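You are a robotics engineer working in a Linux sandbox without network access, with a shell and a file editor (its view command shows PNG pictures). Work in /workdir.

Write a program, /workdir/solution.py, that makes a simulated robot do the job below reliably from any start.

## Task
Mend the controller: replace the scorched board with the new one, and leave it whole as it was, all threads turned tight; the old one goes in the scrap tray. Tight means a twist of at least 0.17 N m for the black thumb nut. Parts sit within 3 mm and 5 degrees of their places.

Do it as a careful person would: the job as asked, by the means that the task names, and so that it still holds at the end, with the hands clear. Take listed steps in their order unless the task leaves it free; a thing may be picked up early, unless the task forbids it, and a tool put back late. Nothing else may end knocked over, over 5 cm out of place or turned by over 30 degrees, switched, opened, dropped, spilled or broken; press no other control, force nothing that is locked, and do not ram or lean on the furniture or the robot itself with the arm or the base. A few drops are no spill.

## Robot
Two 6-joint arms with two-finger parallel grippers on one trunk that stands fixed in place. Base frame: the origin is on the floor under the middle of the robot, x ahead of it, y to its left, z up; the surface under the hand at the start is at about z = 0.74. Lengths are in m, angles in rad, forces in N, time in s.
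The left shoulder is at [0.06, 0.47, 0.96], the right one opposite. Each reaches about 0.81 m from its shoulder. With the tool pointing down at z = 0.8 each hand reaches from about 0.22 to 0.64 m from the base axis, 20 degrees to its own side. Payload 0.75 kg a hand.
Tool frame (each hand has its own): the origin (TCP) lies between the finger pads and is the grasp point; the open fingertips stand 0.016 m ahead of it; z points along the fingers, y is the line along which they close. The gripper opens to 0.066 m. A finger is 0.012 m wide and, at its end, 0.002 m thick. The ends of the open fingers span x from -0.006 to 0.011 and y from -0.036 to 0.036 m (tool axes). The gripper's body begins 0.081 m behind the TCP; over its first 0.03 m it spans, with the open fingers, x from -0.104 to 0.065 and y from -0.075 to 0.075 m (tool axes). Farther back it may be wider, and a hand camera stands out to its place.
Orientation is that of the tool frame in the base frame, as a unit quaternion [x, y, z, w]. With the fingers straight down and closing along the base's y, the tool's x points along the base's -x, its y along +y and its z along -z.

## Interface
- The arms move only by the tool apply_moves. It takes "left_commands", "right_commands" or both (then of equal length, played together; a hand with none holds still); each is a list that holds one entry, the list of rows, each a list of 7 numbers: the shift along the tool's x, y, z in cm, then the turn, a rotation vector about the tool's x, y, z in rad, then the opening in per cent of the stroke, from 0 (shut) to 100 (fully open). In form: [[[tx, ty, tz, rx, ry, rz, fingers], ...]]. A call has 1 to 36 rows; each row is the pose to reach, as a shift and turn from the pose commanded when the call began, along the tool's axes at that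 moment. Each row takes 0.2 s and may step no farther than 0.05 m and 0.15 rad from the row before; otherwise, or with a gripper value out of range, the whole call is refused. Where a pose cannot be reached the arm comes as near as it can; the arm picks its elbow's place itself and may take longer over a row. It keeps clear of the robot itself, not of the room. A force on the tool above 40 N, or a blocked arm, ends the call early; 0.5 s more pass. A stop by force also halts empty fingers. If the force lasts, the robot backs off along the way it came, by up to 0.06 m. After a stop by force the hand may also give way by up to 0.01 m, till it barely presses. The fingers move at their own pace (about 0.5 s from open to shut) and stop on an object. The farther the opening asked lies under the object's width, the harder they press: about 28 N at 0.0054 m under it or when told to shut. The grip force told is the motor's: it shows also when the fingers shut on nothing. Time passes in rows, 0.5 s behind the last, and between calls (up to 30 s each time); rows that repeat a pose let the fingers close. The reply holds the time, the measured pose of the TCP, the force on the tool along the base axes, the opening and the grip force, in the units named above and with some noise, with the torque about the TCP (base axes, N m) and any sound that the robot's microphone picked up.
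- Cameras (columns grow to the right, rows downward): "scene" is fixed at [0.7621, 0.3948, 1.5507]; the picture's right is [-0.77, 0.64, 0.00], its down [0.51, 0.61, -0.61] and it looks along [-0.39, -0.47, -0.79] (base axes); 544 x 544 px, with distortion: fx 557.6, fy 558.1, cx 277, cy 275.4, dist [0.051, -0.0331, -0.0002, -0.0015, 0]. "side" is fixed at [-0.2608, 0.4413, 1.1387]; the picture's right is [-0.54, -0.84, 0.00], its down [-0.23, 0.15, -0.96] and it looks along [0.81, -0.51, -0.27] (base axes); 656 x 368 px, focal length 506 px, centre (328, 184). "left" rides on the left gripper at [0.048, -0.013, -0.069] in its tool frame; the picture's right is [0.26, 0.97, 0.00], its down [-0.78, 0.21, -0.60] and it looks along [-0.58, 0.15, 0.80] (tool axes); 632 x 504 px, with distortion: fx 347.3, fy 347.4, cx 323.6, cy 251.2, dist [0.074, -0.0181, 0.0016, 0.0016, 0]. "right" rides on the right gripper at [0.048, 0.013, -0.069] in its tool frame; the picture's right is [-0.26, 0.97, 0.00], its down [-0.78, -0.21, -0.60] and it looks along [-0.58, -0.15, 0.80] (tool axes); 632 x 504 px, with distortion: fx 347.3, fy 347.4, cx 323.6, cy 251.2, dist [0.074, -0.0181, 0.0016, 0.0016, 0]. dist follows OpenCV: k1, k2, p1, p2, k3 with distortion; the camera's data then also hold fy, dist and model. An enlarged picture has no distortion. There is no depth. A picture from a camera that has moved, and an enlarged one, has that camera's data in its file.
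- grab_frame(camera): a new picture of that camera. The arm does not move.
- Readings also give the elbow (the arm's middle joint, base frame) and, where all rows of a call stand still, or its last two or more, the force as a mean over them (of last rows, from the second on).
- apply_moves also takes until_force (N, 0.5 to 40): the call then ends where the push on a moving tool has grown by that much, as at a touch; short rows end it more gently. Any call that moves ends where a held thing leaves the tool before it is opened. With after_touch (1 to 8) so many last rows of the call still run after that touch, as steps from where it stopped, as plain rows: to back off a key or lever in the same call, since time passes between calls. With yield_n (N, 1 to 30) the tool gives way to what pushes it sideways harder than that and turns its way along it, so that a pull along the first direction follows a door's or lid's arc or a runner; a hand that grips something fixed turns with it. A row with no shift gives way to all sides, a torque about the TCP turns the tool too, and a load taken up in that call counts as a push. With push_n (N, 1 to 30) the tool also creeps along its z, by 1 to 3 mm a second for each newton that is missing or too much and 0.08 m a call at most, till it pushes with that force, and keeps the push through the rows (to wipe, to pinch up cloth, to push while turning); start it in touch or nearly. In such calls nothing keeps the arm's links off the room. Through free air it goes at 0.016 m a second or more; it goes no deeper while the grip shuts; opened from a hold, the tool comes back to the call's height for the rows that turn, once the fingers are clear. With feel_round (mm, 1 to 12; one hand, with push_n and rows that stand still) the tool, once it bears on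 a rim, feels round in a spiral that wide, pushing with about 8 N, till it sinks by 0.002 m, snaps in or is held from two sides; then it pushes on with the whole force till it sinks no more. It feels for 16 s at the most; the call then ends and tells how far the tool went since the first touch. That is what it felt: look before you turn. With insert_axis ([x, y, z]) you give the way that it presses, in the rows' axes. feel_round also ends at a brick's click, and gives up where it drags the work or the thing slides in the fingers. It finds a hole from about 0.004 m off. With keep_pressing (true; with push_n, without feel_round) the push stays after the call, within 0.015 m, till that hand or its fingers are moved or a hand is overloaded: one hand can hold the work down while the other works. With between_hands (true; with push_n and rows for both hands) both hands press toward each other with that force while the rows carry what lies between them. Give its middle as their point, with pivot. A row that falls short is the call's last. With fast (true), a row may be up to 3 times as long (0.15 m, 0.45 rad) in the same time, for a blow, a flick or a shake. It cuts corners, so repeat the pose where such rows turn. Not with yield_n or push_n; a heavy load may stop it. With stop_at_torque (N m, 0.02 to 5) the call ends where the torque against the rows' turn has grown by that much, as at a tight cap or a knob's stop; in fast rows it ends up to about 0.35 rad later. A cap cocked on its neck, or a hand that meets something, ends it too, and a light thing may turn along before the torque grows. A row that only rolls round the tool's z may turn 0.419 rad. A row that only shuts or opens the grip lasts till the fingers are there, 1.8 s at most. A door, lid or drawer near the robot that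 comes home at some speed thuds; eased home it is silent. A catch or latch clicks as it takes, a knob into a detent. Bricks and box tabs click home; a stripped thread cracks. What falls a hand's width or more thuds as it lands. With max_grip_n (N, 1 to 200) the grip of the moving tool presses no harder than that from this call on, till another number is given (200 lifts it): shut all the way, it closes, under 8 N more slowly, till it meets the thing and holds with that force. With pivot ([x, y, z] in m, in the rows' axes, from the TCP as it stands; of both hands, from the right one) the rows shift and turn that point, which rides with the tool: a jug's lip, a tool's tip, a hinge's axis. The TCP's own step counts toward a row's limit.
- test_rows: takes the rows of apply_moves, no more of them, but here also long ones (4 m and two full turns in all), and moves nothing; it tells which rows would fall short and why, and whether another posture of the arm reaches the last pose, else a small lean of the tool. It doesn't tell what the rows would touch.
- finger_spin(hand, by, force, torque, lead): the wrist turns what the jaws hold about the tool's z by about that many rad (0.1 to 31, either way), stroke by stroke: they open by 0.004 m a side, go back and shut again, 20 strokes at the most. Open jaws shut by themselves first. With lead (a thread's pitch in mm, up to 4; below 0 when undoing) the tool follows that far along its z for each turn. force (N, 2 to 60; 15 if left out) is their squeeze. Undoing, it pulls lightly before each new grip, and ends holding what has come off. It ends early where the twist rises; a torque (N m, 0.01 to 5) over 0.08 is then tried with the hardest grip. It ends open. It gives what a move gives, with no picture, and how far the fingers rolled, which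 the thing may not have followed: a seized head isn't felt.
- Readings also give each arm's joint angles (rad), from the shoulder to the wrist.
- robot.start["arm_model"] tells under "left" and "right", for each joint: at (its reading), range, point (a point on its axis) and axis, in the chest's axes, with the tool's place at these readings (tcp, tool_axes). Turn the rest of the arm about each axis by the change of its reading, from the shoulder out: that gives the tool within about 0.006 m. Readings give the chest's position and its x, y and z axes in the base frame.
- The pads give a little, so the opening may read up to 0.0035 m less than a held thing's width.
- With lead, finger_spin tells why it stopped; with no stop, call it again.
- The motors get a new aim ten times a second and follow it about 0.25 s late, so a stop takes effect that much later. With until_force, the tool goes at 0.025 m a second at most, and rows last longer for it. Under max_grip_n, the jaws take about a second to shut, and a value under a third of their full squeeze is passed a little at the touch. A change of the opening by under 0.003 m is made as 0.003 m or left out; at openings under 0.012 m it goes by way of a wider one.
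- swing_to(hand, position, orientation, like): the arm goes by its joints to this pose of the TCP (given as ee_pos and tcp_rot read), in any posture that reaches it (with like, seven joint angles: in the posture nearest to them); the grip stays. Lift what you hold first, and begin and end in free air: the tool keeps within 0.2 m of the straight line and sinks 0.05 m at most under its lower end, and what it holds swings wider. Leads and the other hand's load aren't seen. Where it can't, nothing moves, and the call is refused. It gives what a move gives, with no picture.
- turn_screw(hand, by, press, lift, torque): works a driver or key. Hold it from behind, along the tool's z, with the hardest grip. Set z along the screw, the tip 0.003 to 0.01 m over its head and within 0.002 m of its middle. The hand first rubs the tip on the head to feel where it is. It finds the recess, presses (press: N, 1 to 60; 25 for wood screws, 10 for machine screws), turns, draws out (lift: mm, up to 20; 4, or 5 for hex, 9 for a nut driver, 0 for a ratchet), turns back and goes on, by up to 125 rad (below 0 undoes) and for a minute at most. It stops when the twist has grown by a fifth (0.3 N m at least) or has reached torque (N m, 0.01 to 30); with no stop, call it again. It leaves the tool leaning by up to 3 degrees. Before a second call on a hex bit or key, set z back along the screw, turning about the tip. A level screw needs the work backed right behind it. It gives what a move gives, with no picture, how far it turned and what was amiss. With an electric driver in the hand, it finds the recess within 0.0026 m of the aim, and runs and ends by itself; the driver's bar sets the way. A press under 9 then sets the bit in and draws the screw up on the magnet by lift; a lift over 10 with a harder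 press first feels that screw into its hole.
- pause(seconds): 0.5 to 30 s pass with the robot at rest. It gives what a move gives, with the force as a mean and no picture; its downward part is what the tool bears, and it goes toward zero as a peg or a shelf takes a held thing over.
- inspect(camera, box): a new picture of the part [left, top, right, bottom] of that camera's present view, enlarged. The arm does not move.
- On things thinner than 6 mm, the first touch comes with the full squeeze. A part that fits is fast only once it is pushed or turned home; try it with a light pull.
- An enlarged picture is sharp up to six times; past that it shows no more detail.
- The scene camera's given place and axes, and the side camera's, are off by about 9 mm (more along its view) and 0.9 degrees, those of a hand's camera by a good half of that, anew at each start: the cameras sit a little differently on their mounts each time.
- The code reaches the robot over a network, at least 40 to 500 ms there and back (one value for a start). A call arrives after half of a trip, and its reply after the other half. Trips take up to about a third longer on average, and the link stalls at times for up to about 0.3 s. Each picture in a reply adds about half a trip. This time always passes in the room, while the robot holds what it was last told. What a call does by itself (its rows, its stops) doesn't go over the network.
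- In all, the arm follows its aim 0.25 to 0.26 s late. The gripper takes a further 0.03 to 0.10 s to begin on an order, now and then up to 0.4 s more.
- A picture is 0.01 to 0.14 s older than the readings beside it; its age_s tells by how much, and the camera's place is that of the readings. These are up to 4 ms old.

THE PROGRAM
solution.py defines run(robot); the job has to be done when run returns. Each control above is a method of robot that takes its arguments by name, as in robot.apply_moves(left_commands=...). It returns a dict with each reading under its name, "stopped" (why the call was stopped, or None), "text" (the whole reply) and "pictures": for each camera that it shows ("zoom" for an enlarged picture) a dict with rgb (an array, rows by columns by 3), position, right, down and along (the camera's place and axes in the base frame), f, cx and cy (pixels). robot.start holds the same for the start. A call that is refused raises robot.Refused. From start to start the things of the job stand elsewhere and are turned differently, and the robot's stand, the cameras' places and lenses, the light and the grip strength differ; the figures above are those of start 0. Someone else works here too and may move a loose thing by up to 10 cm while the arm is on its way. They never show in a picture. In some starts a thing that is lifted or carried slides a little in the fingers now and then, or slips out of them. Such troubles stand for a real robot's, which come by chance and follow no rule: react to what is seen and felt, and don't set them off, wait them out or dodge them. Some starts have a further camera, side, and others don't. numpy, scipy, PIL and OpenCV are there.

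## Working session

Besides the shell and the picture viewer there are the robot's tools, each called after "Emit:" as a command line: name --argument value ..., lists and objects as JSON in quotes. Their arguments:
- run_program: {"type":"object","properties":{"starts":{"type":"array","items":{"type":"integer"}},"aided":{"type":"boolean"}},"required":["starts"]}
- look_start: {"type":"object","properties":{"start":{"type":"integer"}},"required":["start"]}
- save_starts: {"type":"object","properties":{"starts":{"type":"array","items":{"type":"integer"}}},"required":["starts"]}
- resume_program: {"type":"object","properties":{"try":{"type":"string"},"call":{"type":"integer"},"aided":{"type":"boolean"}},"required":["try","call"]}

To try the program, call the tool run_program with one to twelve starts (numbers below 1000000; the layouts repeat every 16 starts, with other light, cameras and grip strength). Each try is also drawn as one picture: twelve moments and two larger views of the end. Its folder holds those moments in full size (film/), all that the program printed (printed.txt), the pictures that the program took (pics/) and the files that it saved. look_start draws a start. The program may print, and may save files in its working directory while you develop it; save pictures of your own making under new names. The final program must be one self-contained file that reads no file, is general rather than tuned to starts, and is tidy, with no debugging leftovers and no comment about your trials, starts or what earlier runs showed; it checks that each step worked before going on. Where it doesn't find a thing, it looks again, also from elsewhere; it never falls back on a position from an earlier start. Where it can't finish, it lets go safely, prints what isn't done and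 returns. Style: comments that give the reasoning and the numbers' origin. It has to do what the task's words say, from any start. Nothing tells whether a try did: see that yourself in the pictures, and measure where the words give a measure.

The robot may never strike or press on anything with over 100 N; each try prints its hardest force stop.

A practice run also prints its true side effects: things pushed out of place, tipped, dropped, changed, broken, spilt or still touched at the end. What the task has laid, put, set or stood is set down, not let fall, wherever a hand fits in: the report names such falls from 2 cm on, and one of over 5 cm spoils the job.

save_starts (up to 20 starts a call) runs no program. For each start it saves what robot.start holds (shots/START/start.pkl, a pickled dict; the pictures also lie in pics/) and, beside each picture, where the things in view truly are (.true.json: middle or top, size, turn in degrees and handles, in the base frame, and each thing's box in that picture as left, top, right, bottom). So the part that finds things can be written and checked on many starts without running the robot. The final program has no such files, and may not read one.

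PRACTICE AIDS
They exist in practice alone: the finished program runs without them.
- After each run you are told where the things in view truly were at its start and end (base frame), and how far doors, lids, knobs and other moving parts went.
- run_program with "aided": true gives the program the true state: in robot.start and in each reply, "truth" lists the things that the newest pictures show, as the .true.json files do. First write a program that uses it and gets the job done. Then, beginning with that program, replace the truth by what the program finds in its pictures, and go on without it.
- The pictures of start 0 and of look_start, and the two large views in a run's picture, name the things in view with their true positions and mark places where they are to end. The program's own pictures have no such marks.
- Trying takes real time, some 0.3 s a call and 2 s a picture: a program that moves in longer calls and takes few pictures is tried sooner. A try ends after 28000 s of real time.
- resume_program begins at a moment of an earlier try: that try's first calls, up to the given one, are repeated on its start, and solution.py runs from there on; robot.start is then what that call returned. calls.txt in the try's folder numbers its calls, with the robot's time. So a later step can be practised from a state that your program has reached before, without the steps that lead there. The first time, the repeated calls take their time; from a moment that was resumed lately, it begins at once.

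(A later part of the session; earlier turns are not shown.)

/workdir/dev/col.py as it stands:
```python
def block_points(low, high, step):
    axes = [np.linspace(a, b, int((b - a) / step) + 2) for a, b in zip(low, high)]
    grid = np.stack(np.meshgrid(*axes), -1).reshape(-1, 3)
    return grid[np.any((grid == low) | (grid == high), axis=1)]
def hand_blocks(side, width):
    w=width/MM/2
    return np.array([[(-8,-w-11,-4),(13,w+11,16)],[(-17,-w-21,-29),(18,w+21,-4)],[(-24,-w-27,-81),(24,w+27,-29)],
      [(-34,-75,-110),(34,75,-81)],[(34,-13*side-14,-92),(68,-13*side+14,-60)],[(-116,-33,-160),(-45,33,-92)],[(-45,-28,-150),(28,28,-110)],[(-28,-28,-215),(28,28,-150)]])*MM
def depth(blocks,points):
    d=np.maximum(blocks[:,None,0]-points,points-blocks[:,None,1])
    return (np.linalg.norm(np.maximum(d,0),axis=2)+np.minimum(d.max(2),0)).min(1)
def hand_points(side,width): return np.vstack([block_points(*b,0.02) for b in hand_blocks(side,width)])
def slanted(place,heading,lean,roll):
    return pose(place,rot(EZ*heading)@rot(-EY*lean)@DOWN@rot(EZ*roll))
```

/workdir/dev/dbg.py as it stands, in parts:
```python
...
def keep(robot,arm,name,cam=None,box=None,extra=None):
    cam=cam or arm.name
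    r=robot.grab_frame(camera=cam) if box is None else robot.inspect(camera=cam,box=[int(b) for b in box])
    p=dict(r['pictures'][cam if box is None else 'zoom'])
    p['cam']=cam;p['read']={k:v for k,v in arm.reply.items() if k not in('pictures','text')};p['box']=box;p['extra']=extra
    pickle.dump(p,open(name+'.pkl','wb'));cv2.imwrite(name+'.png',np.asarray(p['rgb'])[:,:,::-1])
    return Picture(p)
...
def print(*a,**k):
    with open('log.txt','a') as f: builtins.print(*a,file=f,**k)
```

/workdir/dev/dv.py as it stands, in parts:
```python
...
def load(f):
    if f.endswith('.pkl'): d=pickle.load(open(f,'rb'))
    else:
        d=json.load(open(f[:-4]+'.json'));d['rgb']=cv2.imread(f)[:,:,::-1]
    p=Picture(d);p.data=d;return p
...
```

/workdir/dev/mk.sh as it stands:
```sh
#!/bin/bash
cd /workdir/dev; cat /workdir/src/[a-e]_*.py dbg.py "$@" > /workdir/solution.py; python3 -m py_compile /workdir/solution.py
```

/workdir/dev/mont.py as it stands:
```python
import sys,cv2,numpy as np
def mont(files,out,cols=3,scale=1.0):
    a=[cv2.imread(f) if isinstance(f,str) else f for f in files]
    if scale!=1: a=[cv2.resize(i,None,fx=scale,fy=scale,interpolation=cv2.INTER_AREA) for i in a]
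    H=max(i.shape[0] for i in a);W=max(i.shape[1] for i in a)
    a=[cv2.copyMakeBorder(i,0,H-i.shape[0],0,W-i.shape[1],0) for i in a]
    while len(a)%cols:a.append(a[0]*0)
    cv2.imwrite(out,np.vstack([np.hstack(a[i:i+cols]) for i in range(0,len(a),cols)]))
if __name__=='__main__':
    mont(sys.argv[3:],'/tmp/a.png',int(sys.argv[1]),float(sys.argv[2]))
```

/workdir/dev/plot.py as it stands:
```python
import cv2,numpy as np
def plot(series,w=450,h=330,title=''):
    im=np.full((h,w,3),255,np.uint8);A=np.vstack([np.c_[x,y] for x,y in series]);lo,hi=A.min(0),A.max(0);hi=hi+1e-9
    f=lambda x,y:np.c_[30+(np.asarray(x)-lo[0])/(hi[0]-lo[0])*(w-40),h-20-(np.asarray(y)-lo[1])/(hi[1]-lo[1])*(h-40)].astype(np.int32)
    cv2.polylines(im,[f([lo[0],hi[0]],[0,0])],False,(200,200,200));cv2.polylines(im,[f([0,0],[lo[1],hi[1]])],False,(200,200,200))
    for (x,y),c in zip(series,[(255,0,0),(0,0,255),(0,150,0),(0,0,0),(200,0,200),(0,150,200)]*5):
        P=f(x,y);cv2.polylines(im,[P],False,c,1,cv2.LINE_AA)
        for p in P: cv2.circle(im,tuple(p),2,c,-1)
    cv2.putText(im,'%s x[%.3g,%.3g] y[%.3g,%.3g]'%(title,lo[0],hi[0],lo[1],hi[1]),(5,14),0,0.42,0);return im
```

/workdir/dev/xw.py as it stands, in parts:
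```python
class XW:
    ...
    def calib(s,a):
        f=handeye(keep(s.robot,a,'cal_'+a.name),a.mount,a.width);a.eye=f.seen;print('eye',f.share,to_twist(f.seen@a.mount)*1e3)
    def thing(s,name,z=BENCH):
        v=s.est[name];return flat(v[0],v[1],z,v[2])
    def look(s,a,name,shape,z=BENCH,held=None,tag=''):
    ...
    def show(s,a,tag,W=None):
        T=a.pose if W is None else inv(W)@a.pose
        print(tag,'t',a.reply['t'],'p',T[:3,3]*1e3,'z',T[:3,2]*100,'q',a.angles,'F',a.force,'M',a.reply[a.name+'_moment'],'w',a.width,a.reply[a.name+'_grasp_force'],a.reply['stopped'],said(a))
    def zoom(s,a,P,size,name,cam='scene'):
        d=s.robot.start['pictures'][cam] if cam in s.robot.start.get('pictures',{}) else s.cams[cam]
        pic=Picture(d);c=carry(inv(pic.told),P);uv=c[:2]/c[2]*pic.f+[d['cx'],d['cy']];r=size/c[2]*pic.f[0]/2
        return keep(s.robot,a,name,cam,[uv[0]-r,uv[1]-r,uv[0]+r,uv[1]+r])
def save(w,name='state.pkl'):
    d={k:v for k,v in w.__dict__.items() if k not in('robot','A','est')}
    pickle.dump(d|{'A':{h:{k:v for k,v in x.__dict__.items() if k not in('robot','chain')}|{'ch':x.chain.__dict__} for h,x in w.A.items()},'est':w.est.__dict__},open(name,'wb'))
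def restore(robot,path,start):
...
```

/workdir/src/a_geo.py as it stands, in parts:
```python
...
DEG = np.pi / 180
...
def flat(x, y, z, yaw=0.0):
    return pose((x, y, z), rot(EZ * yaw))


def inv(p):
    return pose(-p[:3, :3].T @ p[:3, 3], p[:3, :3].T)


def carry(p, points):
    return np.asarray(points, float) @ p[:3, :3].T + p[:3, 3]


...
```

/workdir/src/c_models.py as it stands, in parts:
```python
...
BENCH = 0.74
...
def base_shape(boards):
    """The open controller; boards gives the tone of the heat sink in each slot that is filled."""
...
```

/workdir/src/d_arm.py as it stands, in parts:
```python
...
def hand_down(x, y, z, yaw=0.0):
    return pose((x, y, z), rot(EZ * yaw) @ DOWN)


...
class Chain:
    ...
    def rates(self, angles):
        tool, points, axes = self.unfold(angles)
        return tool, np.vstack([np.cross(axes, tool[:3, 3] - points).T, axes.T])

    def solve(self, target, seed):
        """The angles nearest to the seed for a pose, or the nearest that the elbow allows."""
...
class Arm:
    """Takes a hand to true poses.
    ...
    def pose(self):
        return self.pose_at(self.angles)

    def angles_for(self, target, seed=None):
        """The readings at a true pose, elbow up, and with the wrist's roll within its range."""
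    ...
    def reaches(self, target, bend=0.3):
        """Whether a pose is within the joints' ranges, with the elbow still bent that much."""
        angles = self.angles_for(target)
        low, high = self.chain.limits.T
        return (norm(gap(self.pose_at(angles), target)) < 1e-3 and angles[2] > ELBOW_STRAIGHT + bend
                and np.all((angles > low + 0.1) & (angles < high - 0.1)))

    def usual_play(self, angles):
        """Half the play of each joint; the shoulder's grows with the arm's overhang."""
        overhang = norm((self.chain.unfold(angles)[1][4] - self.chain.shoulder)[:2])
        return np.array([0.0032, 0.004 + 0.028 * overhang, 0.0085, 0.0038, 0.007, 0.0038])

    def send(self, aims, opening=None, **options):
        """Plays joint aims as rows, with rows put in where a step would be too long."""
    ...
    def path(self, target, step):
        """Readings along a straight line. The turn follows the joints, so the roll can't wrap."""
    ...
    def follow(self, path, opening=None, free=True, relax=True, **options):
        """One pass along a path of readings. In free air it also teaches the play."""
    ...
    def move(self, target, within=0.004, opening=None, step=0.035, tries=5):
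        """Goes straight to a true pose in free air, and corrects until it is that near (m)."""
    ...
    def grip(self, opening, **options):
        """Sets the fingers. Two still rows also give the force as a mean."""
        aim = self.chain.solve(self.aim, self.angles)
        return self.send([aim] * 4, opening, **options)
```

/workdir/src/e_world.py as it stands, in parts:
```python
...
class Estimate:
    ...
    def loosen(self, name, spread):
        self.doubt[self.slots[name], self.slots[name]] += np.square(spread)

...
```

View /tmp/a.png

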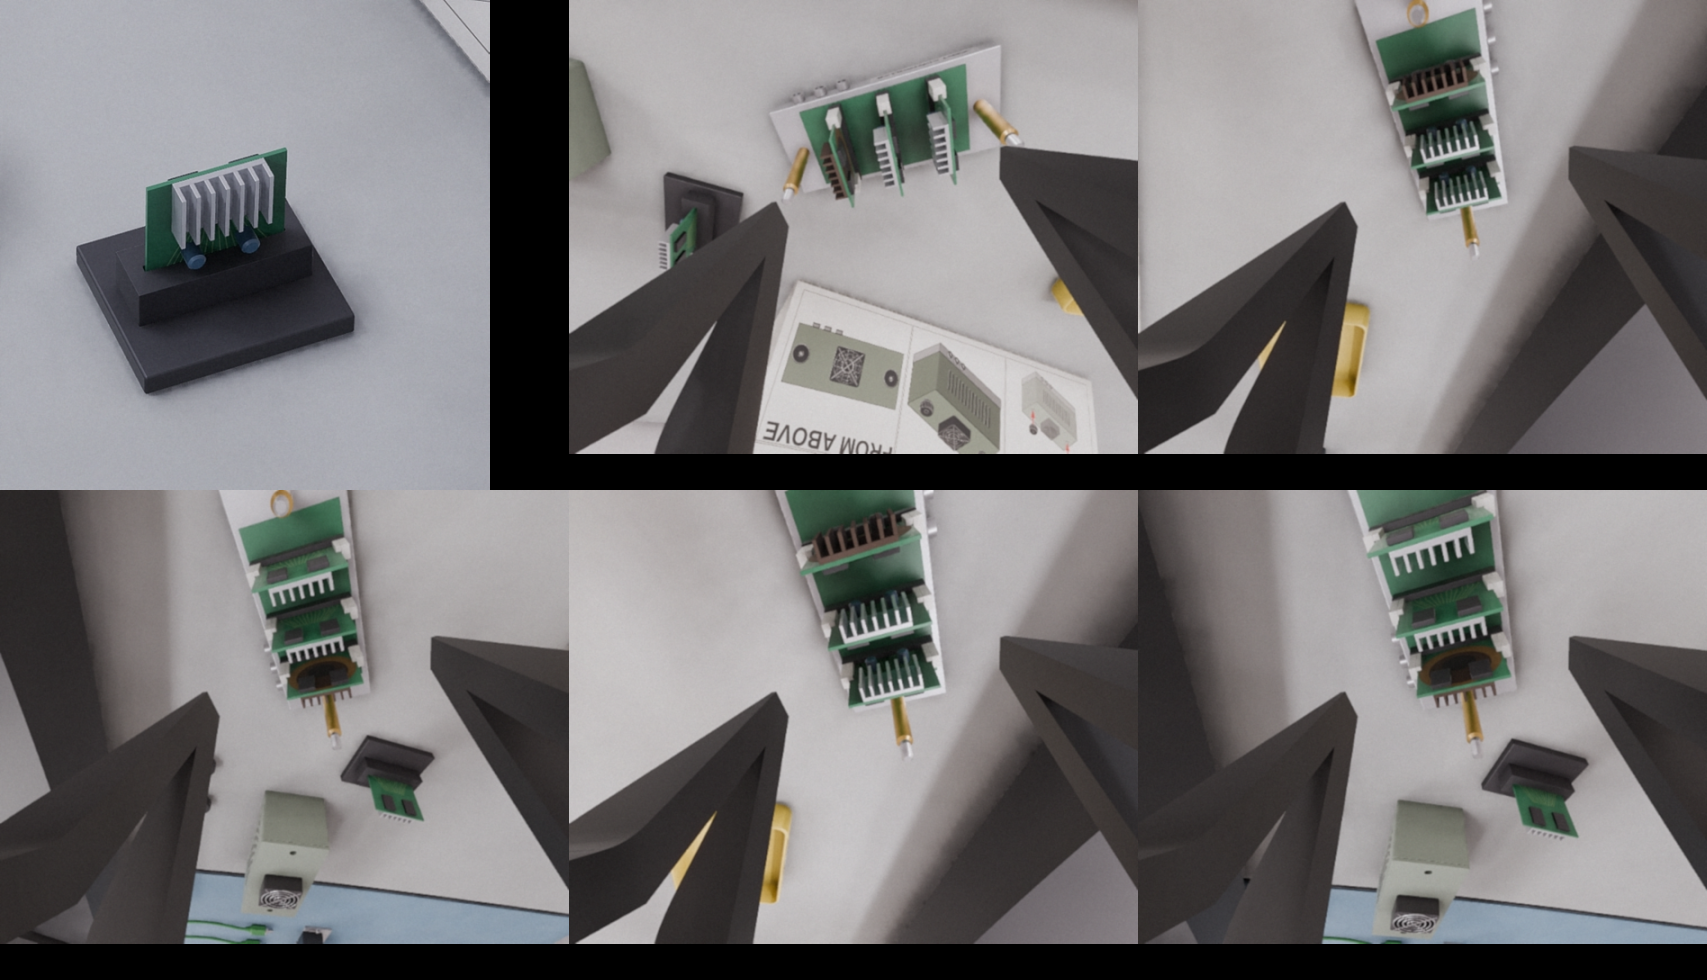

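```bash
cd /workdir; python3 - <<'E'
import re
s=open('src/d_arm.py').read()
s=s.replace("np.array([0.0032, 0.004 + 0.028 * overhang, 0.0085, 0.0038, 0.007, 0.0038])","np.array([0.002, 0.004 + 0.028 * overhang, 0.005, 0.0015, 0.003, 0.0015])")
open('src/d_arm.py','w').write(s)
E
cat > dev/m13.py <<'E'
from dv import *
exec(open('/workdir/dev/col.py').read())
class R: pass
r=R();r.start=pickle.load(open('/workdir/shots/5/start.pkl','rb'))
L,Rr=Arm(r,'left'),Arm(r,'right')
for W in (flat(0.311,-0.056,BENCH,-63*DEG),flat(0.31,-0.056,BENCH,-90*DEG)):
  for ll,lr,fl,fr in [(30,45,1,1),(35,45,1,1),(40,40,1,1),(45,45,1,1),(30,40,0,1),(35,35,0,1),(30,40,1,0),(35,35,1,0),(25,45,1,0),(25,45,0,1),(20,45,1,0),(20,45,0,1)]:
    out=[]
    for up in (0,0.015,0.03,0.05):
        A=W@slanted((0.030,0,0.058+up),0,ll*DEG,np.pi*fl)@pose((-0.0038,0,-0.010))
        B=W@slanted((0.063,0,0.060),np.pi,lr*DEG,np.pi*fr)@pose((-0.0038,0,-0.010))
        out.append(depth(hand_blocks(1,0.046),carry(inv(A)@B,hand_points(-1,0.009))).min())
    print(ll,lr,fl,fr,(np.array(out)*1e3).round(),L.angles_for(A).round(2),Rr.angles_for(B).round(2),L.reaches(A),Rr.reaches(B))
E
cd dev; python3 m13.py
```

```text
30 45 1 1 [12. 15. 23. 35.] [ 1.13  0.68  1.34 -0.03  0.6  -3.1 ] [0.57 0.6  1.83 1.05 0.95 0.92] False True
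35 45 1 1 [12. 16. 23. 36.] [ 1.13  0.64  1.44 -0.04  0.45 -3.08] [0.57 0.6  1.83 1.05 0.95 0.92] False True
40 40 1 1 [11. 17. 22. 32.] [ 1.13  0.62  1.52 -0.07  0.3  -3.05] [0.6  0.57 1.83 0.95 0.9  1.02] False True
45 45 1 1 [12. 17. 24. 37.] [ 1.13  0.61  1.6  -0.15  0.15 -2.97] [0.57 0.6  1.83 1.05 0.95 0.92] False True
30 40 0 1 [ 9. 15. 20. 24.] [ 1.13  0.69  1.3  -0.02  0.63  0.04] [0.6  0.57 1.83 0.95 0.9  1.02] True True
35 35 0 1 [ 9. 16. 19. 20.] [ 1.13  0.66  1.4  -0.04  0.48  0.06] [0.64 0.55 1.82 0.84 0.86 1.14] True True
30 40 1 0 [11. 13.  7. -5.] [ 1.13  0.68  1.34 -0.03  0.6  -3.1 ] [ 0.62  0.56  1.82  0.95  0.9  -2.1 ] False True
35 35 1 0 [ 10.  15.   4. -10.] [ 1.13  0.64  1.44 -0.04  0.45 -3.08] [ 0.65  0.54  1.81  0.84  0.86 -1.98] False True
25 45 1 0 [12. 12. 11.  0.] [ 1.13  0.72  1.23 -0.02  0.76 -3.1 ] [ 0.58  0.59  1.83  1.04  0.95 -2.2 ] False True
25 45 0 1 [10. 14. 21. 28.] [ 1.13  0.74  1.18 -0.02  0.79  0.04] [0.57 0.6  1.83 1.05 0.95 0.92] True True
20 45 1 0 [12. 12.  7. -7.] [ 1.13  0.77  1.11 -0.01  0.91 -3.11] [ 0.58  0.59  1.83  1.04  0.95 -2.2 ] False True
20 45 0 1 [10. 13. 21. 24.] [ 1.13  0.8   1.05 -0.01  0.95  0.03] [0.57 0.6  1.83 1.05 0.95 0.92] True True
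30 45 1 1 [12. 15. 23. 35.] [1.06 0.7  1.29 0.38 0.72 2.4 ] [0.67 0.42 2.22 1.66 0.59 0.73] True True
35 45 1 1 [12. 16. 23. 36.] [1.05 0.68 1.38 0.53 0.61 2.25] [0.67 0.42 2.22 1.66 0.59 0.73] True True
40 40 1 1 [11. 17. 22. 32.] [1.03 0.66 1.46 0.73 0.52 2.05] [0.71 0.4  2.19 1.48 0.51 0.95] True True
45 45 1 1 [12. 17. 24. 37.] [1.02 0.65 1.52 0.99 0.46 1.79] [0.67 0.42 2.22 1.66 0.59 0.73] True True
30 40 0 1 [ 9. 15. 20. 24.] [ 1.07  0.72  1.25  0.36  0.74 -0.72] [0.71 0.4  2.19 1.48 0.51 0.95] True True
35 35 0 1 [ 9. 16. 19. 20.] [ 1.05  0.69  1.34  0.5   0.63 -0.86] [0.74 0.38 2.15 1.23 0.47 1.21] True True
30 40 1 0 [11. 13.  7. -5.] [1.06 0.7  1.29 0.38 0.72 2.4 ] [ 0.72  0.39  2.18  1.44  0.51 -2.14] True True
35 35 1 0 [ 10.  15.   4. -10.] [1.05 0.68 1.38 0.53 0.61 2.25] [ 0.75  0.38  2.14  1.2   0.47 -1.88] True True
25 45 1 0 [12. 12. 11.  0.] [1.08 0.74 1.19 0.27 0.84 2.5 ] [ 0.69  0.41  2.21  1.64  0.58 -2.36] True True
25 45 0 1 [10. 14. 21. 28.] [ 1.08  0.76  1.14  0.26  0.87 -0.62] [0.67 0.42 2.22 1.66 0.59 0.73] True True
20 45 1 0 [12. 12.  7. -7.] [1.09 0.79 1.08 0.19 0.98 2.58] [ 0.69  0.41  2.21  1.64  0.58 -2.36] True True
20 45 0 1 [10. 13. 21. 24.] [ 1.1   0.81  1.02  0.19  1.   -0.55] [0.67 0.42 2.22 1.66 0.59 0.73] True True
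```

```bash
cd /workdir; ls runs/01[4-8]*/*.pkl; cat dev/m12.py dev/m11.py dev/e13.py; cat > dev/m14.py <<'E'
from dv import *
class R: pass
r=R();r.start=pickle.load(open('/workdir/shots/5/start.pkl','rb'))
a=Arm(r,'right');q0=a.angles_for(hand_down(0.3,-0.3,0.95));J=a.chain.rates(q0)[1]
for f in glob.glob('/workdir/runs/*/hy.pkl'):
  d=pickle.load(open(f,'rb'))
  for j in range(6):
    e=np.array([x[1]-x[2] for x in d[j]]);tau=np.array([J.T@np.r_[x[3],x[4]] for x in d[j]])
    print(j,np.polyfit(e[:,j],tau[:,j],1),np.corrcoef(e[:,j],tau[:,j])[0,1],np.ptp(tau[:,j]))
E
cd dev; python3 m14.py
```

```text
runs/014_start5/b45.pkl
runs/014_start5/b47.pkl
runs/014_start5/b48.pkl
runs/014_start5/b49.pkl
runs/014_start5/p046.pkl
runs/014_start5/p047.pkl
runs/014_start5/p048.pkl
runs/014_start5/p049.pkl
runs/014_start5/p050.pkl
runs/014_start5/p051.pkl
runs/014_start5/p052.pkl
runs/014_start5/p053.pkl
runs/014_start5/p054.pkl
runs/014_start5/p055.pkl
runs/014_start5/p056.pkl
runs/014_start5/p057.pkl
runs/014_start5/p058.pkl
runs/015_start5/hy.pkl
runs/016_start5/hy.pkl
runs/017_start5/hy.pkl
from dv import *
st=pickle.load(open('../shots/5/start.pkl','rb'))
ch=Chain(st['arm_model']['right'],np.array(st['chest position']))
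R=[]
for f in sorted(glob.glob('../runs/01[0234]_start5/p0*.pkl')):
    d=pickle.load(open(f,'rb'));r=d['read']
    if d['cam']!='right': continue
    T=tool(r,'right');q=np.array(r['right_joint angles'])[JOINTS]
    R.append(gap(ch.forward(q),T)*1e3);print(q,R[-1].round(2))
print(np.mean(R,0),np.std(R,0))
print(np.array(st['arm_model']['right']['point']).tolist(),st['arm_model']['right']['tcp'],st['arm_model']['right']['axis'])
from dv import *
from plot import plot
D=pickle.load(open(sorted(glob.glob('../runs/*/hy.pkl'))[-1],'rb'))
ims=[]
for j,L in D.items():
    A=np.array([l[1] for l in L])*1e3;Q=np.array([l[2] for l in L])*1e3
    ims+=[plot([(np.arange(len(A)),Q[:,k]-Q[0,k]*(k!=j)) for k in range(6)]+[(np.arange(len(A)),A[:,j])],600,420,title='q%d'%(j+1))]
mont(ims,'/tmp/a.png',3)
def run(robot):
    a=Arm(robot,'right');b=Arm(robot,'left');b.move(hand_down(0.3,0.3,1.0),0.03)
    send0=a.send
    for name,pl,flick in(('A',[0.0032,0.0085,0.0038,0.007,0.0038],0),('B',[0.002,0.005,0.0015,0.003,0.0015],0),('C',[0.0015,0.004,0.001,0.002,0.001],0.012),('D',[0.002,0.005,0.003,0.004,0.003],0)):
        def up(angles):
            o=norm((a.chain.unfold(angles)[1][4]-a.chain.shoulder)[:2]);return np.array([pl[0],0.004+0.028*o,*pl[1:]])
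        a.usual_play=up;a.play[:,1]=1;a.play_doubt[:,1,1]=0.2**2
        a.send=lambda aims,*x,**k:send0([q+flick*(-1)**i*(i<len(aims)-1)*np.eye(6)[5] for i,q in enumerate(aims)],*x,**k)
        rg=np.random.default_rng(1);E={}
        for n in range(8):
            P=np.array([0.33,-0.09,0.93])+rg.normal(0,0.012,3)
            for tag,dz,st in(('far',0,0.035),('d30',-0.03,0.035),('fix',0,0.035),('fix2',0,0.035),('d4',-0.004,0.001),('d4b',-0.004,0.035)):
                P[2]+=dz;T=hand_down(*P,0.3);a.follow(a.path(T,st));E.setdefault(tag,[]).append(gap(a.pose,T)*1e3)
        print(name,a.play.T[0]*1e3,a.play.T[1])
        for k,v in E.items(): print('  ',k,np.sqrt(np.mean(np.square(v),0)),'mean',np.mean(v,0)[:3])
0 [-22.83   0.06] -0.43511475457619064 0.6983899999981276
1 [-19.04   0.09] -0.7781086413492185 1.1115990374860816
2 [-121.83   -0.37] -0.7276169764935654 3.040444600100203
3 [-8.24 -0.02] -0.2761473886735136 0.5236099870268004
4 [-40.11   0.1 ] -0.7949988523718678 1.095245822211039
5 [-0.47 -0.01] -0.1091132525048068 0.09998052853669612Traceback (most recent call last):
  File "/workdir/dev/m14.py", line 8, in <module>
    e=np.array([x[1]-x[2] for x in d[j]]);tau=np.array([J.T@np.r_[x[3],x[4]] for x in d[j]])
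                                   ~^^^
KeyError: 0
```

```bash
cd /workdir; cat > dev/e14.py <<'E'
def run(robot):
    w=restore(robot,'/workdir/runs/009_start5/state.pkl',5);a=w.A['right'];b=w.A['left']
    for x in(a,b): x.play[:,1]=1
    full=base_shape({0:1,1:1,2:0});D=[]
    def log(x,tag):
        D.append((x.name,tag,x.chain.solve(x.aim,x.angles),x.angles,x.force,np.array(x.reply[x.name+'_moment'])));pickle.dump(D,open('stiff.pkl','wb'))
    a.move(hand_down(0.30,-0.25,0.97,0),0.02,opening=0.03)
    b.move(hand_down(0.30,0.23,0.93,0),0.02);w.calib(b)
    for i,(p,y) in enumerate((((0.30,0.23,0.93),0),((0.36,0.30,0.90),-1.0),((0.36,0.16,0.90),1.2))):
        b.move(hand_down(*p,y),0.02);keep(robot,b,'tray%d'%i,extra=dict(eye=b.eye,pose=b.pose))
    def pull(up,back=0,lean=25): return w.thing('ctl')@slanted((0.030,0,0.054+up),0,lean*DEG,0)@pose((-0.0038,0,-0.010-back))
    def hold(up,back=0,lean=45): return w.thing('ctl')@slanted((0.063,0,0.060+up),np.pi,lean*DEG,np.pi)@pose((-0.0038,0,-0.010-back))
    w.est.loosen('ctl',[0.002,0.002,0.02])
    b.move(pull(0.09,0.06,10),0.01);w.look(b,'ctl',full)
    b.move(pull(0.04,0.04),0.005);w.look(b,'ctl',full)
    a.move(hold(0.07,0.06,25),0.01);w.look(a,'ctl',full)
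    a.move(hold(0.02,0.02),0.003);w.look(a,'ctl',full)
    a.move(hold(0),0.001);w.look(a,'ctl',full);W=w.thing('ctl');w.show(a,'at',W)
    a.grip(0,max_grip_n=200);w.show(a,'grip',W);log(a,'grip')
    q0=a.chain.solve(a.aim,a.angles);J=a.chain.rates(a.angles)[1];K=np.array([43,265,227,10,37,10.4])
    for F in(4,8,12,16,20):
        a.send([q0+J.T@np.r_[0,0,-F,0,0,0]/K]*4);w.show(a,'press %d'%F,W);log(a,'press')
    w.est.loosen('ctl',[0.001,0.001,0.01])
    b.move(pull(0.028),0.002);w.look(b,'ctl',full)
    b.move(pull(0.0),0.001);w.look(b,'ctl',full);W=w.thing('ctl');w.show(b,'at',W)
    b.grip(0,max_grip_n=200);w.show(b,'grip',W);w.look(b,'ctl',full);log(b,'grip')
    w.zoom(a,carry(W,(0,0,0.06)),0.3,'zp')
    save(w,'s0.pkl');print('call here')
    for k in range(1,13):
        b.follow(b.path(pull(0.004*k),0.002),free=False,relax=False);w.show(b,'pull %d'%k,W);log(b,'pull');print('    right',b.reply['right_contact_force'],b.reply['right_ee_pos'])
        if k%4==0: w.zoom(a,carry(W,(0,0,0.06)),0.3,'z%d'%k);keep(robot,b,'g%d'%k,extra=dict(eye=b.eye,pose=b.pose,W=W))
    save(w)
E
dev/mk.sh xw.py col.py e14.py
```

```text
(no output)
```

Emit:
resume_program --try "009_start5" --call 229

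```text
start 5: the program ran to its end; ended at 529 s after 56 calls; force stops 0; side effects: dr old is still touched; picture: runs/019_start5/film.png
truly, at the start (base frame, m): controller base middle [0.311, -0.047, 0.78], turned -66.0 degrees; fan hood middle [0.311, -0.047, 0.791], turned -66.0 degrees; board middle [0.425, -0.197, 0.773], turned -97.0 degrees; black thumb nut middle [0.285, 0.011, 0.821], turned -66.0 degrees; black thumb nut middle [0.336, -0.105, 0.821], turned -66.0 degrees; scrap top [0.395, 0.23, 0.744], turned -90.0 degrees; scrap tray middle [0.395, 0.23, 0.754], turned -90.0 degrees; card rest middle [0.425, -0.194, 0.751], turned -97.0 degrees; controller leaflet middle [0.635, 0.075, 0.873], turned -105.0 degrees
truly, at the end (base frame, m): controller base middle [0.312, -0.062, 0.78], turned -67.0 degrees; fan hood middle [0.348, -0.334, 0.777], turned -90.0 degrees; board middle [0.3, -0.033, 0.781], turned -67.0 degrees; board middle [0.313, -0.063, 0.781], turned -67.0 degrees; board middle [0.425, -0.197, 0.773], turned -97.0 degrees; black thumb nut middle [0.25, -0.224, 0.747], turned 19.0 degrees; black thumb nut middle [0.25, -0.284, 0.747], turned 18.0 degrees; scorched board middle [0.333, -0.09, 0.822], turned -67.0 degrees; scrap top [0.395, 0.23, 0.744], turned -90.0 degrees; card rest middle [0.425, -0.194, 0.751], turned -97.0 degrees; scrap tray middle [0.395, 0.23, 0.754], turned -90.0 degrees; controller leaflet middle [0.635, 0.075, 0.873], turned -105.0 degrees
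truly, parts that move: mailer right inner wall turns from 90 (shut) to 0 (open) degrees: 0 at the start, 0 to 0 on the way, 0 at the end
```

```bash
cd /workdir; dev/lastlog 230
```

```text
runs/019_start5/
eye 0.9925925925925926 [ 0.68  1.38 -0.66  0.95 -0.27  7.54]
look 30 ctl share 0.82 439 inn [ 4.77 -5.66  2.21 -0.87 -0.04  2.66]
look 31 ctl share 0.85 375 inn [-1.2  -1.88 -0.28 -0.39  0.07 -0.29]
look 32 ctl share 0.79 534 inn [-2.07  0.55  2.09  0.21  0.16  0.07]
look 33 ctl share 0.78 636 inn [0.05 0.67 0.78 0.04 0.22 0.03]
look 34 ctl share 0.80 496 inn [ 0.09 -0.11 -0.34  0.    0.07  0.05]
at t 471.6 p [73.2   1.94 64.8 ] z [-70.66   0.21 -70.76] q [0.55 0.6  1.83 1.08 0.95 0.9 ] F [ 0.3 -0.4  0.7] M [-0.07, 0.0, 0.0] w 0.0301 0.0 None []
grip t 473.9 p [73.3   1.19 64.57] z [-70.61  -0.09 -70.81] q [0.55 0.6  1.83 1.08 0.96 0.9 ] F [0.88 0.68 0.23] M [0.17, 0.04, -0.05] w 0.0074 33.0 None []
press 4 t 475.4 p [73.39  1.15 64.44] z [-70.41  -0.12 -71.01] q [0.55 0.6  1.83 1.08 0.95 0.9 ] F [3.04 4.38 7.21] M [0.33, 0.26, -0.09] w 0.0074 32.7 None []
press 8 t 476.9 p [73.54  1.07 64.44] z [-68.9   -0.03 -72.47] q [0.56 0.59 1.83 1.06 0.94 0.91] F [ 3.64  8.79 11.36] M [0.26, 0.44, -0.15] w 0.0074 32.8 None []
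press 12 t 478.4 p [75.16  0.17 64.92] z [-67.34  -0.45 -73.93] q [0.56 0.58 1.83 1.03 0.93 0.92] F [ 2.64 11.8  15.87] M [0.24, 0.5, -0.25] w 0.0077 33.0 None []
press 16 t 480.0 p [77.58 -0.22 63.7 ] z [-66.11  -0.74 -75.03] q [0.56 0.58 1.83 1.01 0.93 0.92] F [ 3.39 13.85 21.  ] M [0.29, 0.43, -0.3] w 0.0077 32.2 None []
press 20 t 481.4 p [85.8  -2.2  57.03] z [-62.44  -1.76 -78.09] q [0.56 0.58 1.83 0.95 0.91 0.92] F [ 3.95 11.71 17.49] M [0.29, 0.29, -0.27] w 0.008 32.8 None []
look 35 ctl share 0.30 129 inn [ 7.28 -3.82  1.14 -0.84 -2.71 -1.85]
look 36 ctl share 0.33 166 inn [ 6.   -0.45  1.89  0.29 -2.85 -2.27]
at t 489.1 p [29.44 -0.04 64.8 ] z [ 42.3   -0.1  -90.61] q [ 1.12  0.81  1.22 -0.01  0.67  0.09] F [ 0.2  0.5 -0.9] M [0.0, 0.06, 0.01] w 0.0659 0.0 None []
grip t 491.4 p [29.43 -6.8  64.88] z [ 42.35  -0.59 -90.59] q [ 1.13  0.81  1.22 -0.01  0.67  0.09] F [-2.19 -0.83 -0.1 ] M [-0.31, 0.34, -0.19] w 0.0368 33.0 None []
look 37 ctl share 0.30 136 inn [ 9.95 -4.26  3.72 -1.21 -5.18 -2.96]
call here
pull 1 t 494.5 p [29.66 -6.62 67.04] z [ 42.32  -0.76 -90.6 ] q [ 1.13  0.81  1.22 -0.01  0.67  0.09] F [-1.29 -4.91 -3.32] M [-0.25, 0.09, -0.01] w 0.0368 33.1 None ['heard: pop']
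    right [2.6, 7.7, 18.8] [0.3533, -0.136, 0.7995]
pull 2 t 496.8 p [29.01 -6.65 67.42] z [ 42.01  -0.92 -90.74] q [ 1.13  0.81  1.22 -0.    0.68  0.08] F [  2.92 -14.55  -7.35] M [0.05, 0.18, -0.09] w 0.0368 33.1 None []
    right [3.5, 9.8, 17.9] [0.3533, -0.1362, 0.7992]
pull 3 t 499.3 p [29.31 -6.64 69.82] z [ 41.7   -0.74 -90.89] q [ 1.13  0.81  1.21 -0.    0.69  0.09] F [-1.52 -4.96 -6.53] M [-0.3, 0.11, -0.16] w 0.0368 32.9 None []
    right [3.4, 8.0, 18.5] [0.3533, -0.1365, 0.799]
pull 4 t 502.0 p [29.02 -6.95 75.1 ] z [ 41.77  -0.67 -90.86] q [ 1.13  0.8   1.21 -0.01  0.7   0.09] F [  1.54 -10.48  -5.66] M [-0.29, 0.09, -0.13] w 0.0368 33.4 None []
    right [3.6, 7.0, 18.6] [0.3533, -0.1367, 0.7987]
pull 5 t 505.2 p [28.48 -7.13 75.57] z [ 41.52  -0.65 -90.97] q [ 1.14  0.8   1.21 -0.01  0.7   0.09] F [  2.64 -14.15 -12.66] M [-0.24, 0.07, -0.13] w 0.0368 32.4 None []
    right [3.5, 9.6, 17.9] [0.353, -0.1367, 0.7985]
pull 6 t 508.1 p [27.84 -7.29 76.04] z [ 41.05  -0.91 -91.18] q [ 1.13  0.8   1.21 -0.    0.71  0.09] F [  0.04 -10.01 -16.15] M [-0.36, 0.13, -0.05] w 0.0368 33.0 None []
    right [2.1, 9.7, 17.1] [0.3523, -0.1364, 0.7983]
pull 7 t 511.4 p [26.24 -7.96 76.54] z [ 40.01  -0.85 -91.64] q [ 1.14  0.8   1.21 -0.    0.73  0.09] F [  0.68 -10.35 -15.37] M [-0.24, 0.26, -0.08] w 0.0368 32.7 None []
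    right [2.5, 7.6, 16.7] [0.3512, -0.1359, 0.7978]
pull 8 t 515.0 p [26.2  -7.86 77.49] z [ 39.85  -0.99 -91.71] q [ 1.14  0.8   1.2  -0.    0.73  0.09] F [  1.5  -10.29 -15.99] M [-0.28, 0.19, -0.13] w 0.0368 32.8 None []
    right [2.0, 7.9, 18.7] [0.351, -0.1362, 0.7975]
pull 9 t 519.6 p [25.38 -8.1  78.89] z [ 39.29  -1.1  -91.95] q [1.14 0.79 1.2  0.   0.74 0.09] F [  1.85 -12.67 -18.16] M [-0.37, 0.32, -0.02] w 0.0368 32.7 None []
    right [-0.1, 6.9, 18.4] [0.3504, -0.1362, 0.7969]
pull 10 t 522.8 p [27.25 -2.48 94.05] z [ 40.71  -0.27 -91.34] q [ 1.13  0.77  1.2  -0.01  0.75  0.09] F [ 0.5 -0.9 -2.6] M [0.11, 0.1, -0.01] w 0.0368 33.3 stopped in row 11 (right hand): the held thing left the tool; the command
    right [0.1, -0.3, 2.4] [0.3444, -0.1481, 0.7795]
pull 11 t 525.7 p [ 28.42  -0.06 104.36] z [ 41.47  -0.2  -91.  ] q [ 1.12  0.75  1.19 -0.01  0.77  0.08] F [ 2.21 -4.27 -1.96] M [0.13, 0.11, 0.01] w 0.0368 32.7 None []
    right [-1.3, -1.2, -0.1] [0.3445, -0.1479, 0.7796]
pull 12 t 528.0 p [ 27.82  -0.43 105.74] z [ 41.2   -0.22 -91.12] q [ 1.12  0.75  1.19 -0.01  0.77  0.08] F [-0.2   0.02 -2.71] M [-0.1, -0.09, -0.04] w 0.0368 32.8 None []
    right [-1.6, -0.6, 0.4] [0.3446, -0.1477, 0.7797]
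```

```bash
cd /workdir/runs/019_start5; python3 ../../dev/mont.py 4 0.75 p031.png p034.png p035.png p036.png zp.png z4.png z8.png z12.png g4.png g12.png tray0.png tray1.png; tail -5 calls.txt | cut -c1-200
```

```text
281 522.8 s apply_moves
282 525.7 s apply_moves
283 528.0 s apply_moves
284 528.2 s inspect
285 528.5 s grab_frame
```

View /tmp/a.png

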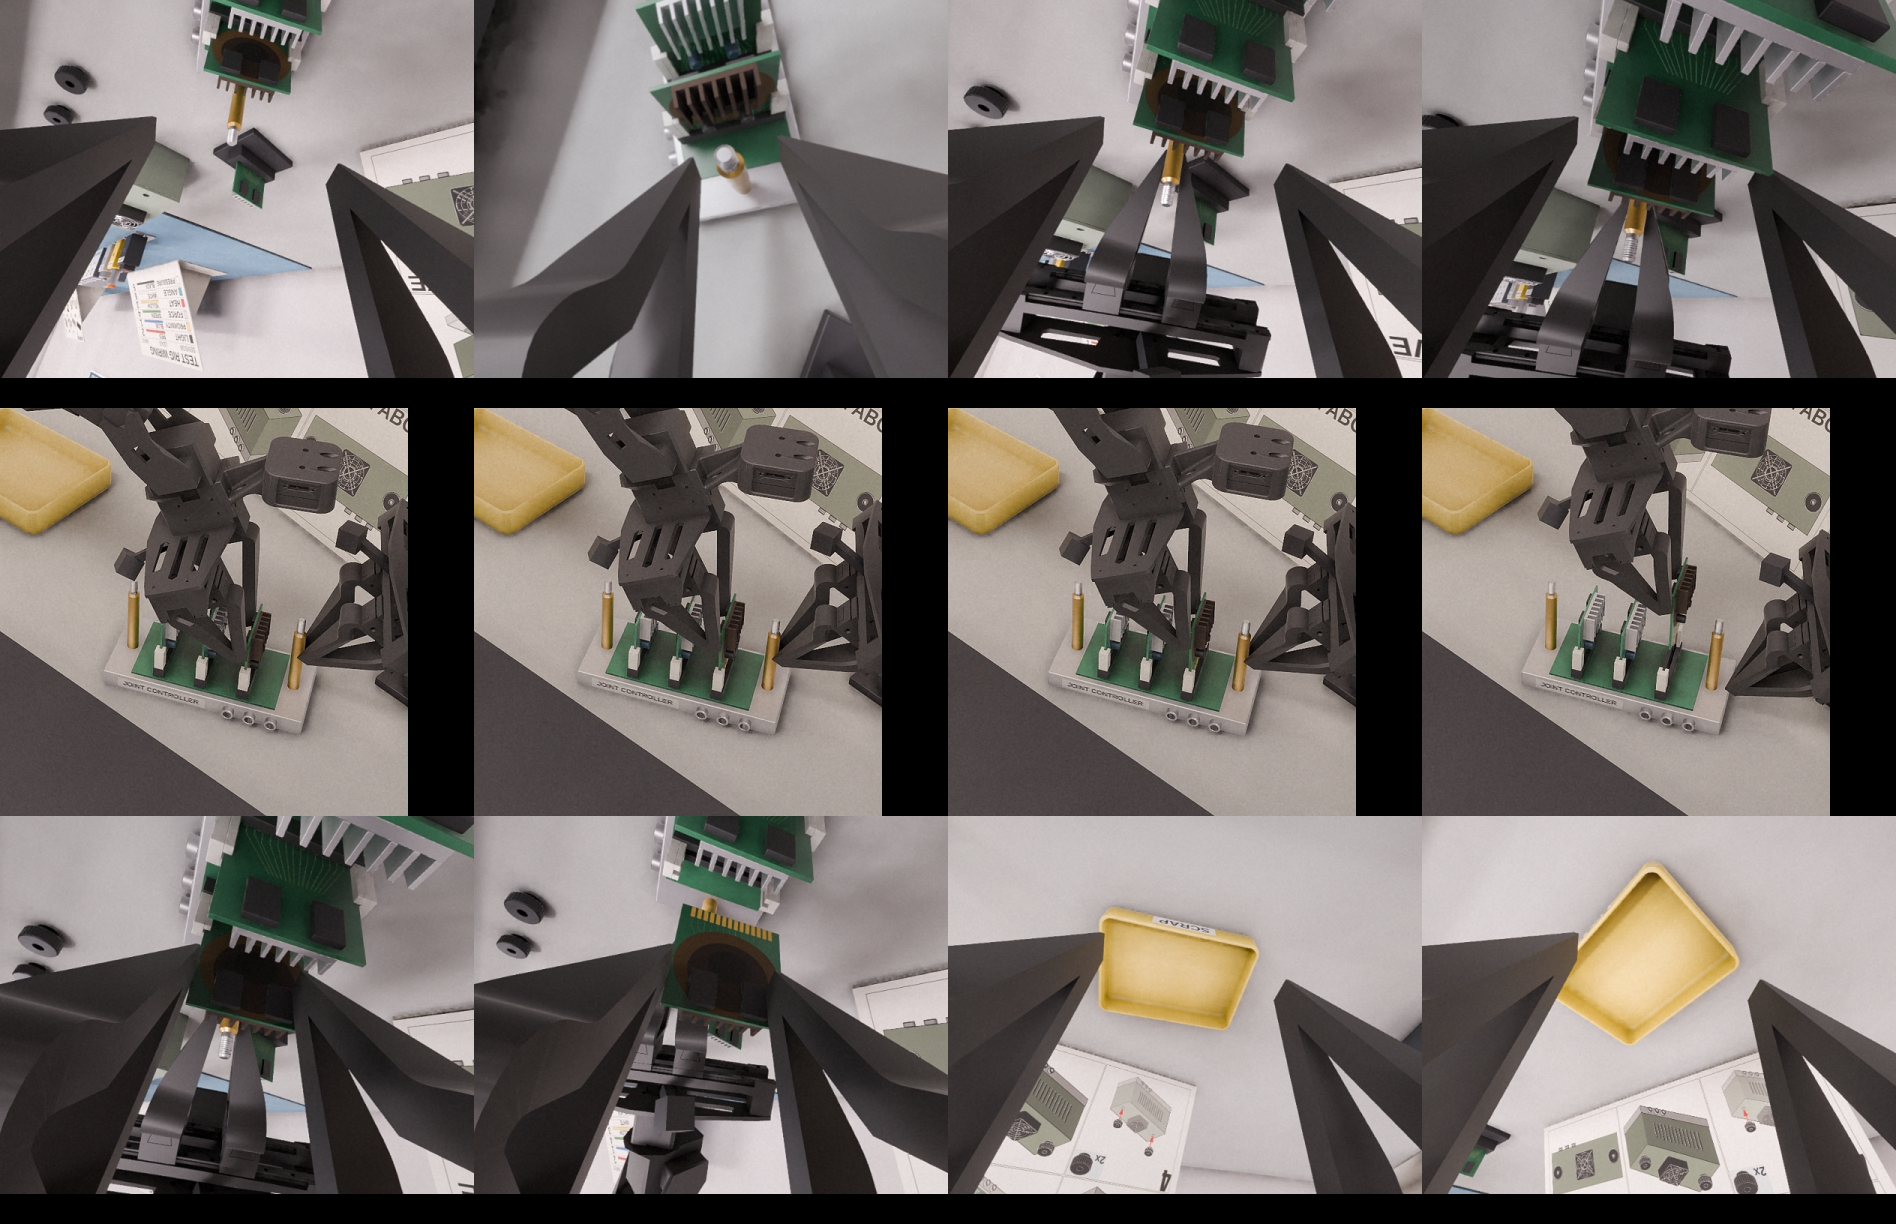

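```bash
cd /workdir; cat > dev/m14.py <<'E'
from dv import *
class R: pass
r=R();r.start=pickle.load(open('/workdir/shots/5/start.pkl','rb'))
A={h:Arm(r,h) for h in('left','right')}
D=pickle.load(open('/workdir/runs/019_start5/stiff.pkl','rb'))
np.set_printoptions(precision=2)
for h,tag,aim,q,F,M in D:
    J=A[h].chain.rates(q)[1];tau=-J.T@np.r_[F,M];e=aim-q
    print(h[0],tag,'e',e*1e3,'tau',tau,'K',(tau/e).round())
E
cd dev; python3 m14.py; grep -n "keep_press\|push_n" /workdir/runs/012_start5/log.txt | head; grep press /workdir/runs/012_start5/log.txt | cut -c1-220
```

```text
r grip e [ 1.2  -3.08  5.88  7.99 -2.71 -2.24] tau [ 0.16  0.32  0.51 -0.3   0.08 -0.01] K [ 133. -104.   86.  -37.  -28.    4.]
r press e [  0.45   4.03   9.81 -26.58 -10.68  -3.24] tau [-0.13  3.8   3.28 -1.71 -0.37 -0.13] K [-279.  944.  334.   64.   35.   41.]
r press e [ -6.44  17.72  13.27 -43.33  -6.76  -9.43] tau [-1.14  5.85  5.06 -2.72 -0.67 -0.31] K [177. 330. 381.  63.  99.  33.]
r press e [-10.05  32.36  17.04 -53.13  -9.82 -17.41] tau [-2.27  7.84  6.29 -3.54 -1.13 -0.42] K [226. 242. 369.  67. 115.  24.]
r press e [-10.11  40.86  21.62 -69.97 -14.05 -17.46] tau [-2.57 10.4   8.14 -4.32 -1.26 -0.4 ] K [254. 255. 376.  62.  89.  23.]
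r press e [ -7.93  46.1   25.32 -50.04  -6.85 -17.49] tau [-1.84  8.91  7.24 -3.6  -0.63 -0.29] K [231. 193. 286.  72.  93.  17.]
l grip e [-11.36 -10.23   0.45   5.84  -3.32 -11.15] tau [-1.62  0.05  0.05 -0.6   0.1  -0.01] K [ 143.   -5.  106. -102.  -31.    1.]
l pull e [-12.54 -33.13   1.85   0.43   1.88  -7.13] tau [-2.   -1.25  0.24 -0.57  0.62 -0.07] K [  160.    38.   131. -1324.   328.    10.]
l pull e [-11.97 -38.61   5.64  -2.62   5.65  -4.21] tau [-2.25 -2.44  1.82 -0.53  1.87  0.02] K [188.  63. 322. 201. 332.  -5.]
l pull e [-12.6  -43.9    0.24   0.55   2.    -5.14] tau [-2.29 -3.2  -0.88 -0.58  0.38  0.05] K [  182.    73. -3728. -1047.   191.   -10.]
l pull e [-13.48 -40.31   8.57   2.29   1.64  -8.27] tau [-1.99 -1.78  1.36 -0.52  1.6   0.03] K [ 148.   44.  159. -226.  976.   -4.]
l pull e [-13.9  -45.43   6.37   2.88   6.25  -7.95] tau [-2.33 -5.56  0.02 -0.56  1.67  0.05] K [ 168.  122.    3. -194.  268.   -6.]
l pull e [-13.2  -51.25  -4.64  -1.79   7.17  -7.2 ] tau [-2.61 -8.29 -2.63 -0.77  0.6  -0.07] K [198. 162. 568. 430.  84.   9.]
l pull e [-14.65 -56.91  -3.11  -0.63  -0.13 -10.48] tau [-2.36 -7.88 -2.32 -0.77  0.65 -0.06] K [  161.   138.   747.  1222. -5195.     6.]
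l pull e [-13.91 -62.17  -3.6   -3.19   3.92 -10.76] tau [-1.95 -8.16 -2.39 -0.61  0.72  0.  ] K [140. 131. 665. 191. 184.  -0.]
l pull e [-13.94 -66.14  -3.7   -5.03   1.98 -10.97] tau [-2.25 -9.13 -2.42 -0.89  1.02 -0.16] K [161. 138. 656. 177. 517.  14.]
l pull e [-0.69 -9.77 -0.8   7.57 -3.43 -4.04] tau [ 0.03 -1.6  -0.77 -0.03 -0.17 -0.01] K [-42. 164. 954.  -4.  49.   2.]
l pull e [ -2.2  -36.47  -4.13   2.34  -3.72  -6.24] tau [ 0.1  -0.81  0.53 -0.02  0.55 -0.03] K [ -43.   22. -128.  -10. -147.    4.]
l pull e [  1.55 -39.54  -6.84   2.45  -0.87  -1.61] tau [-0.14 -1.54 -0.88  0.02 -0.11  0.05] K [-93.  39. 129.  10. 130. -32.]
press t 448.5 p [-27.71  -1.31  83.71] z [ 62.19  27.65 -73.26] q [ 1.26  0.59  1.73 -1.19  0.41  1.68] F [-6.32 12.78 18.99] M [0.27, -0.02, 0.15] w 0.0 16.7 None []
press t 453.2 p [-27.17  -1.36  83.71] z [ 62.28  27.76 -73.15] q [ 1.26  0.59  1.73 -1.19  0.41  1.69] F [-7.49 15.17 23.64] M [0.29, -0.01, 0.11] w 0.0 17.0 None []
```

```bash
cd /workdir; cat > dev/e15.py <<'E'
def run(robot):
    w=XW(robot)
    for a in w.A.values():
        s=a.side
        a.move(slanted((0.36,0.32*s,1.0),-s*0.6,0,0),0.02,opening=0.066);w.calib(a)
        ex=lambda:dict(eye=a.eye,angles=a.angles,width=a.width,chain=a.chain.__dict__)
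        keep(robot,a,a.name+'C',extra=ex())
        a.move(slanted((0.40,0.18*s,1.04),0,-10*DEG,0),0.02,opening=0);keep(robot,a,a.name+'B',extra=ex())
        a.move(slanted((0.28,0.22*s,1.05),0,-15*DEG,0),0.02,opening=0);keep(robot,a,a.name+'A',extra=ex())
E
dev/mk.sh xw.py col.py e15.py
```

```text
(no output)
```

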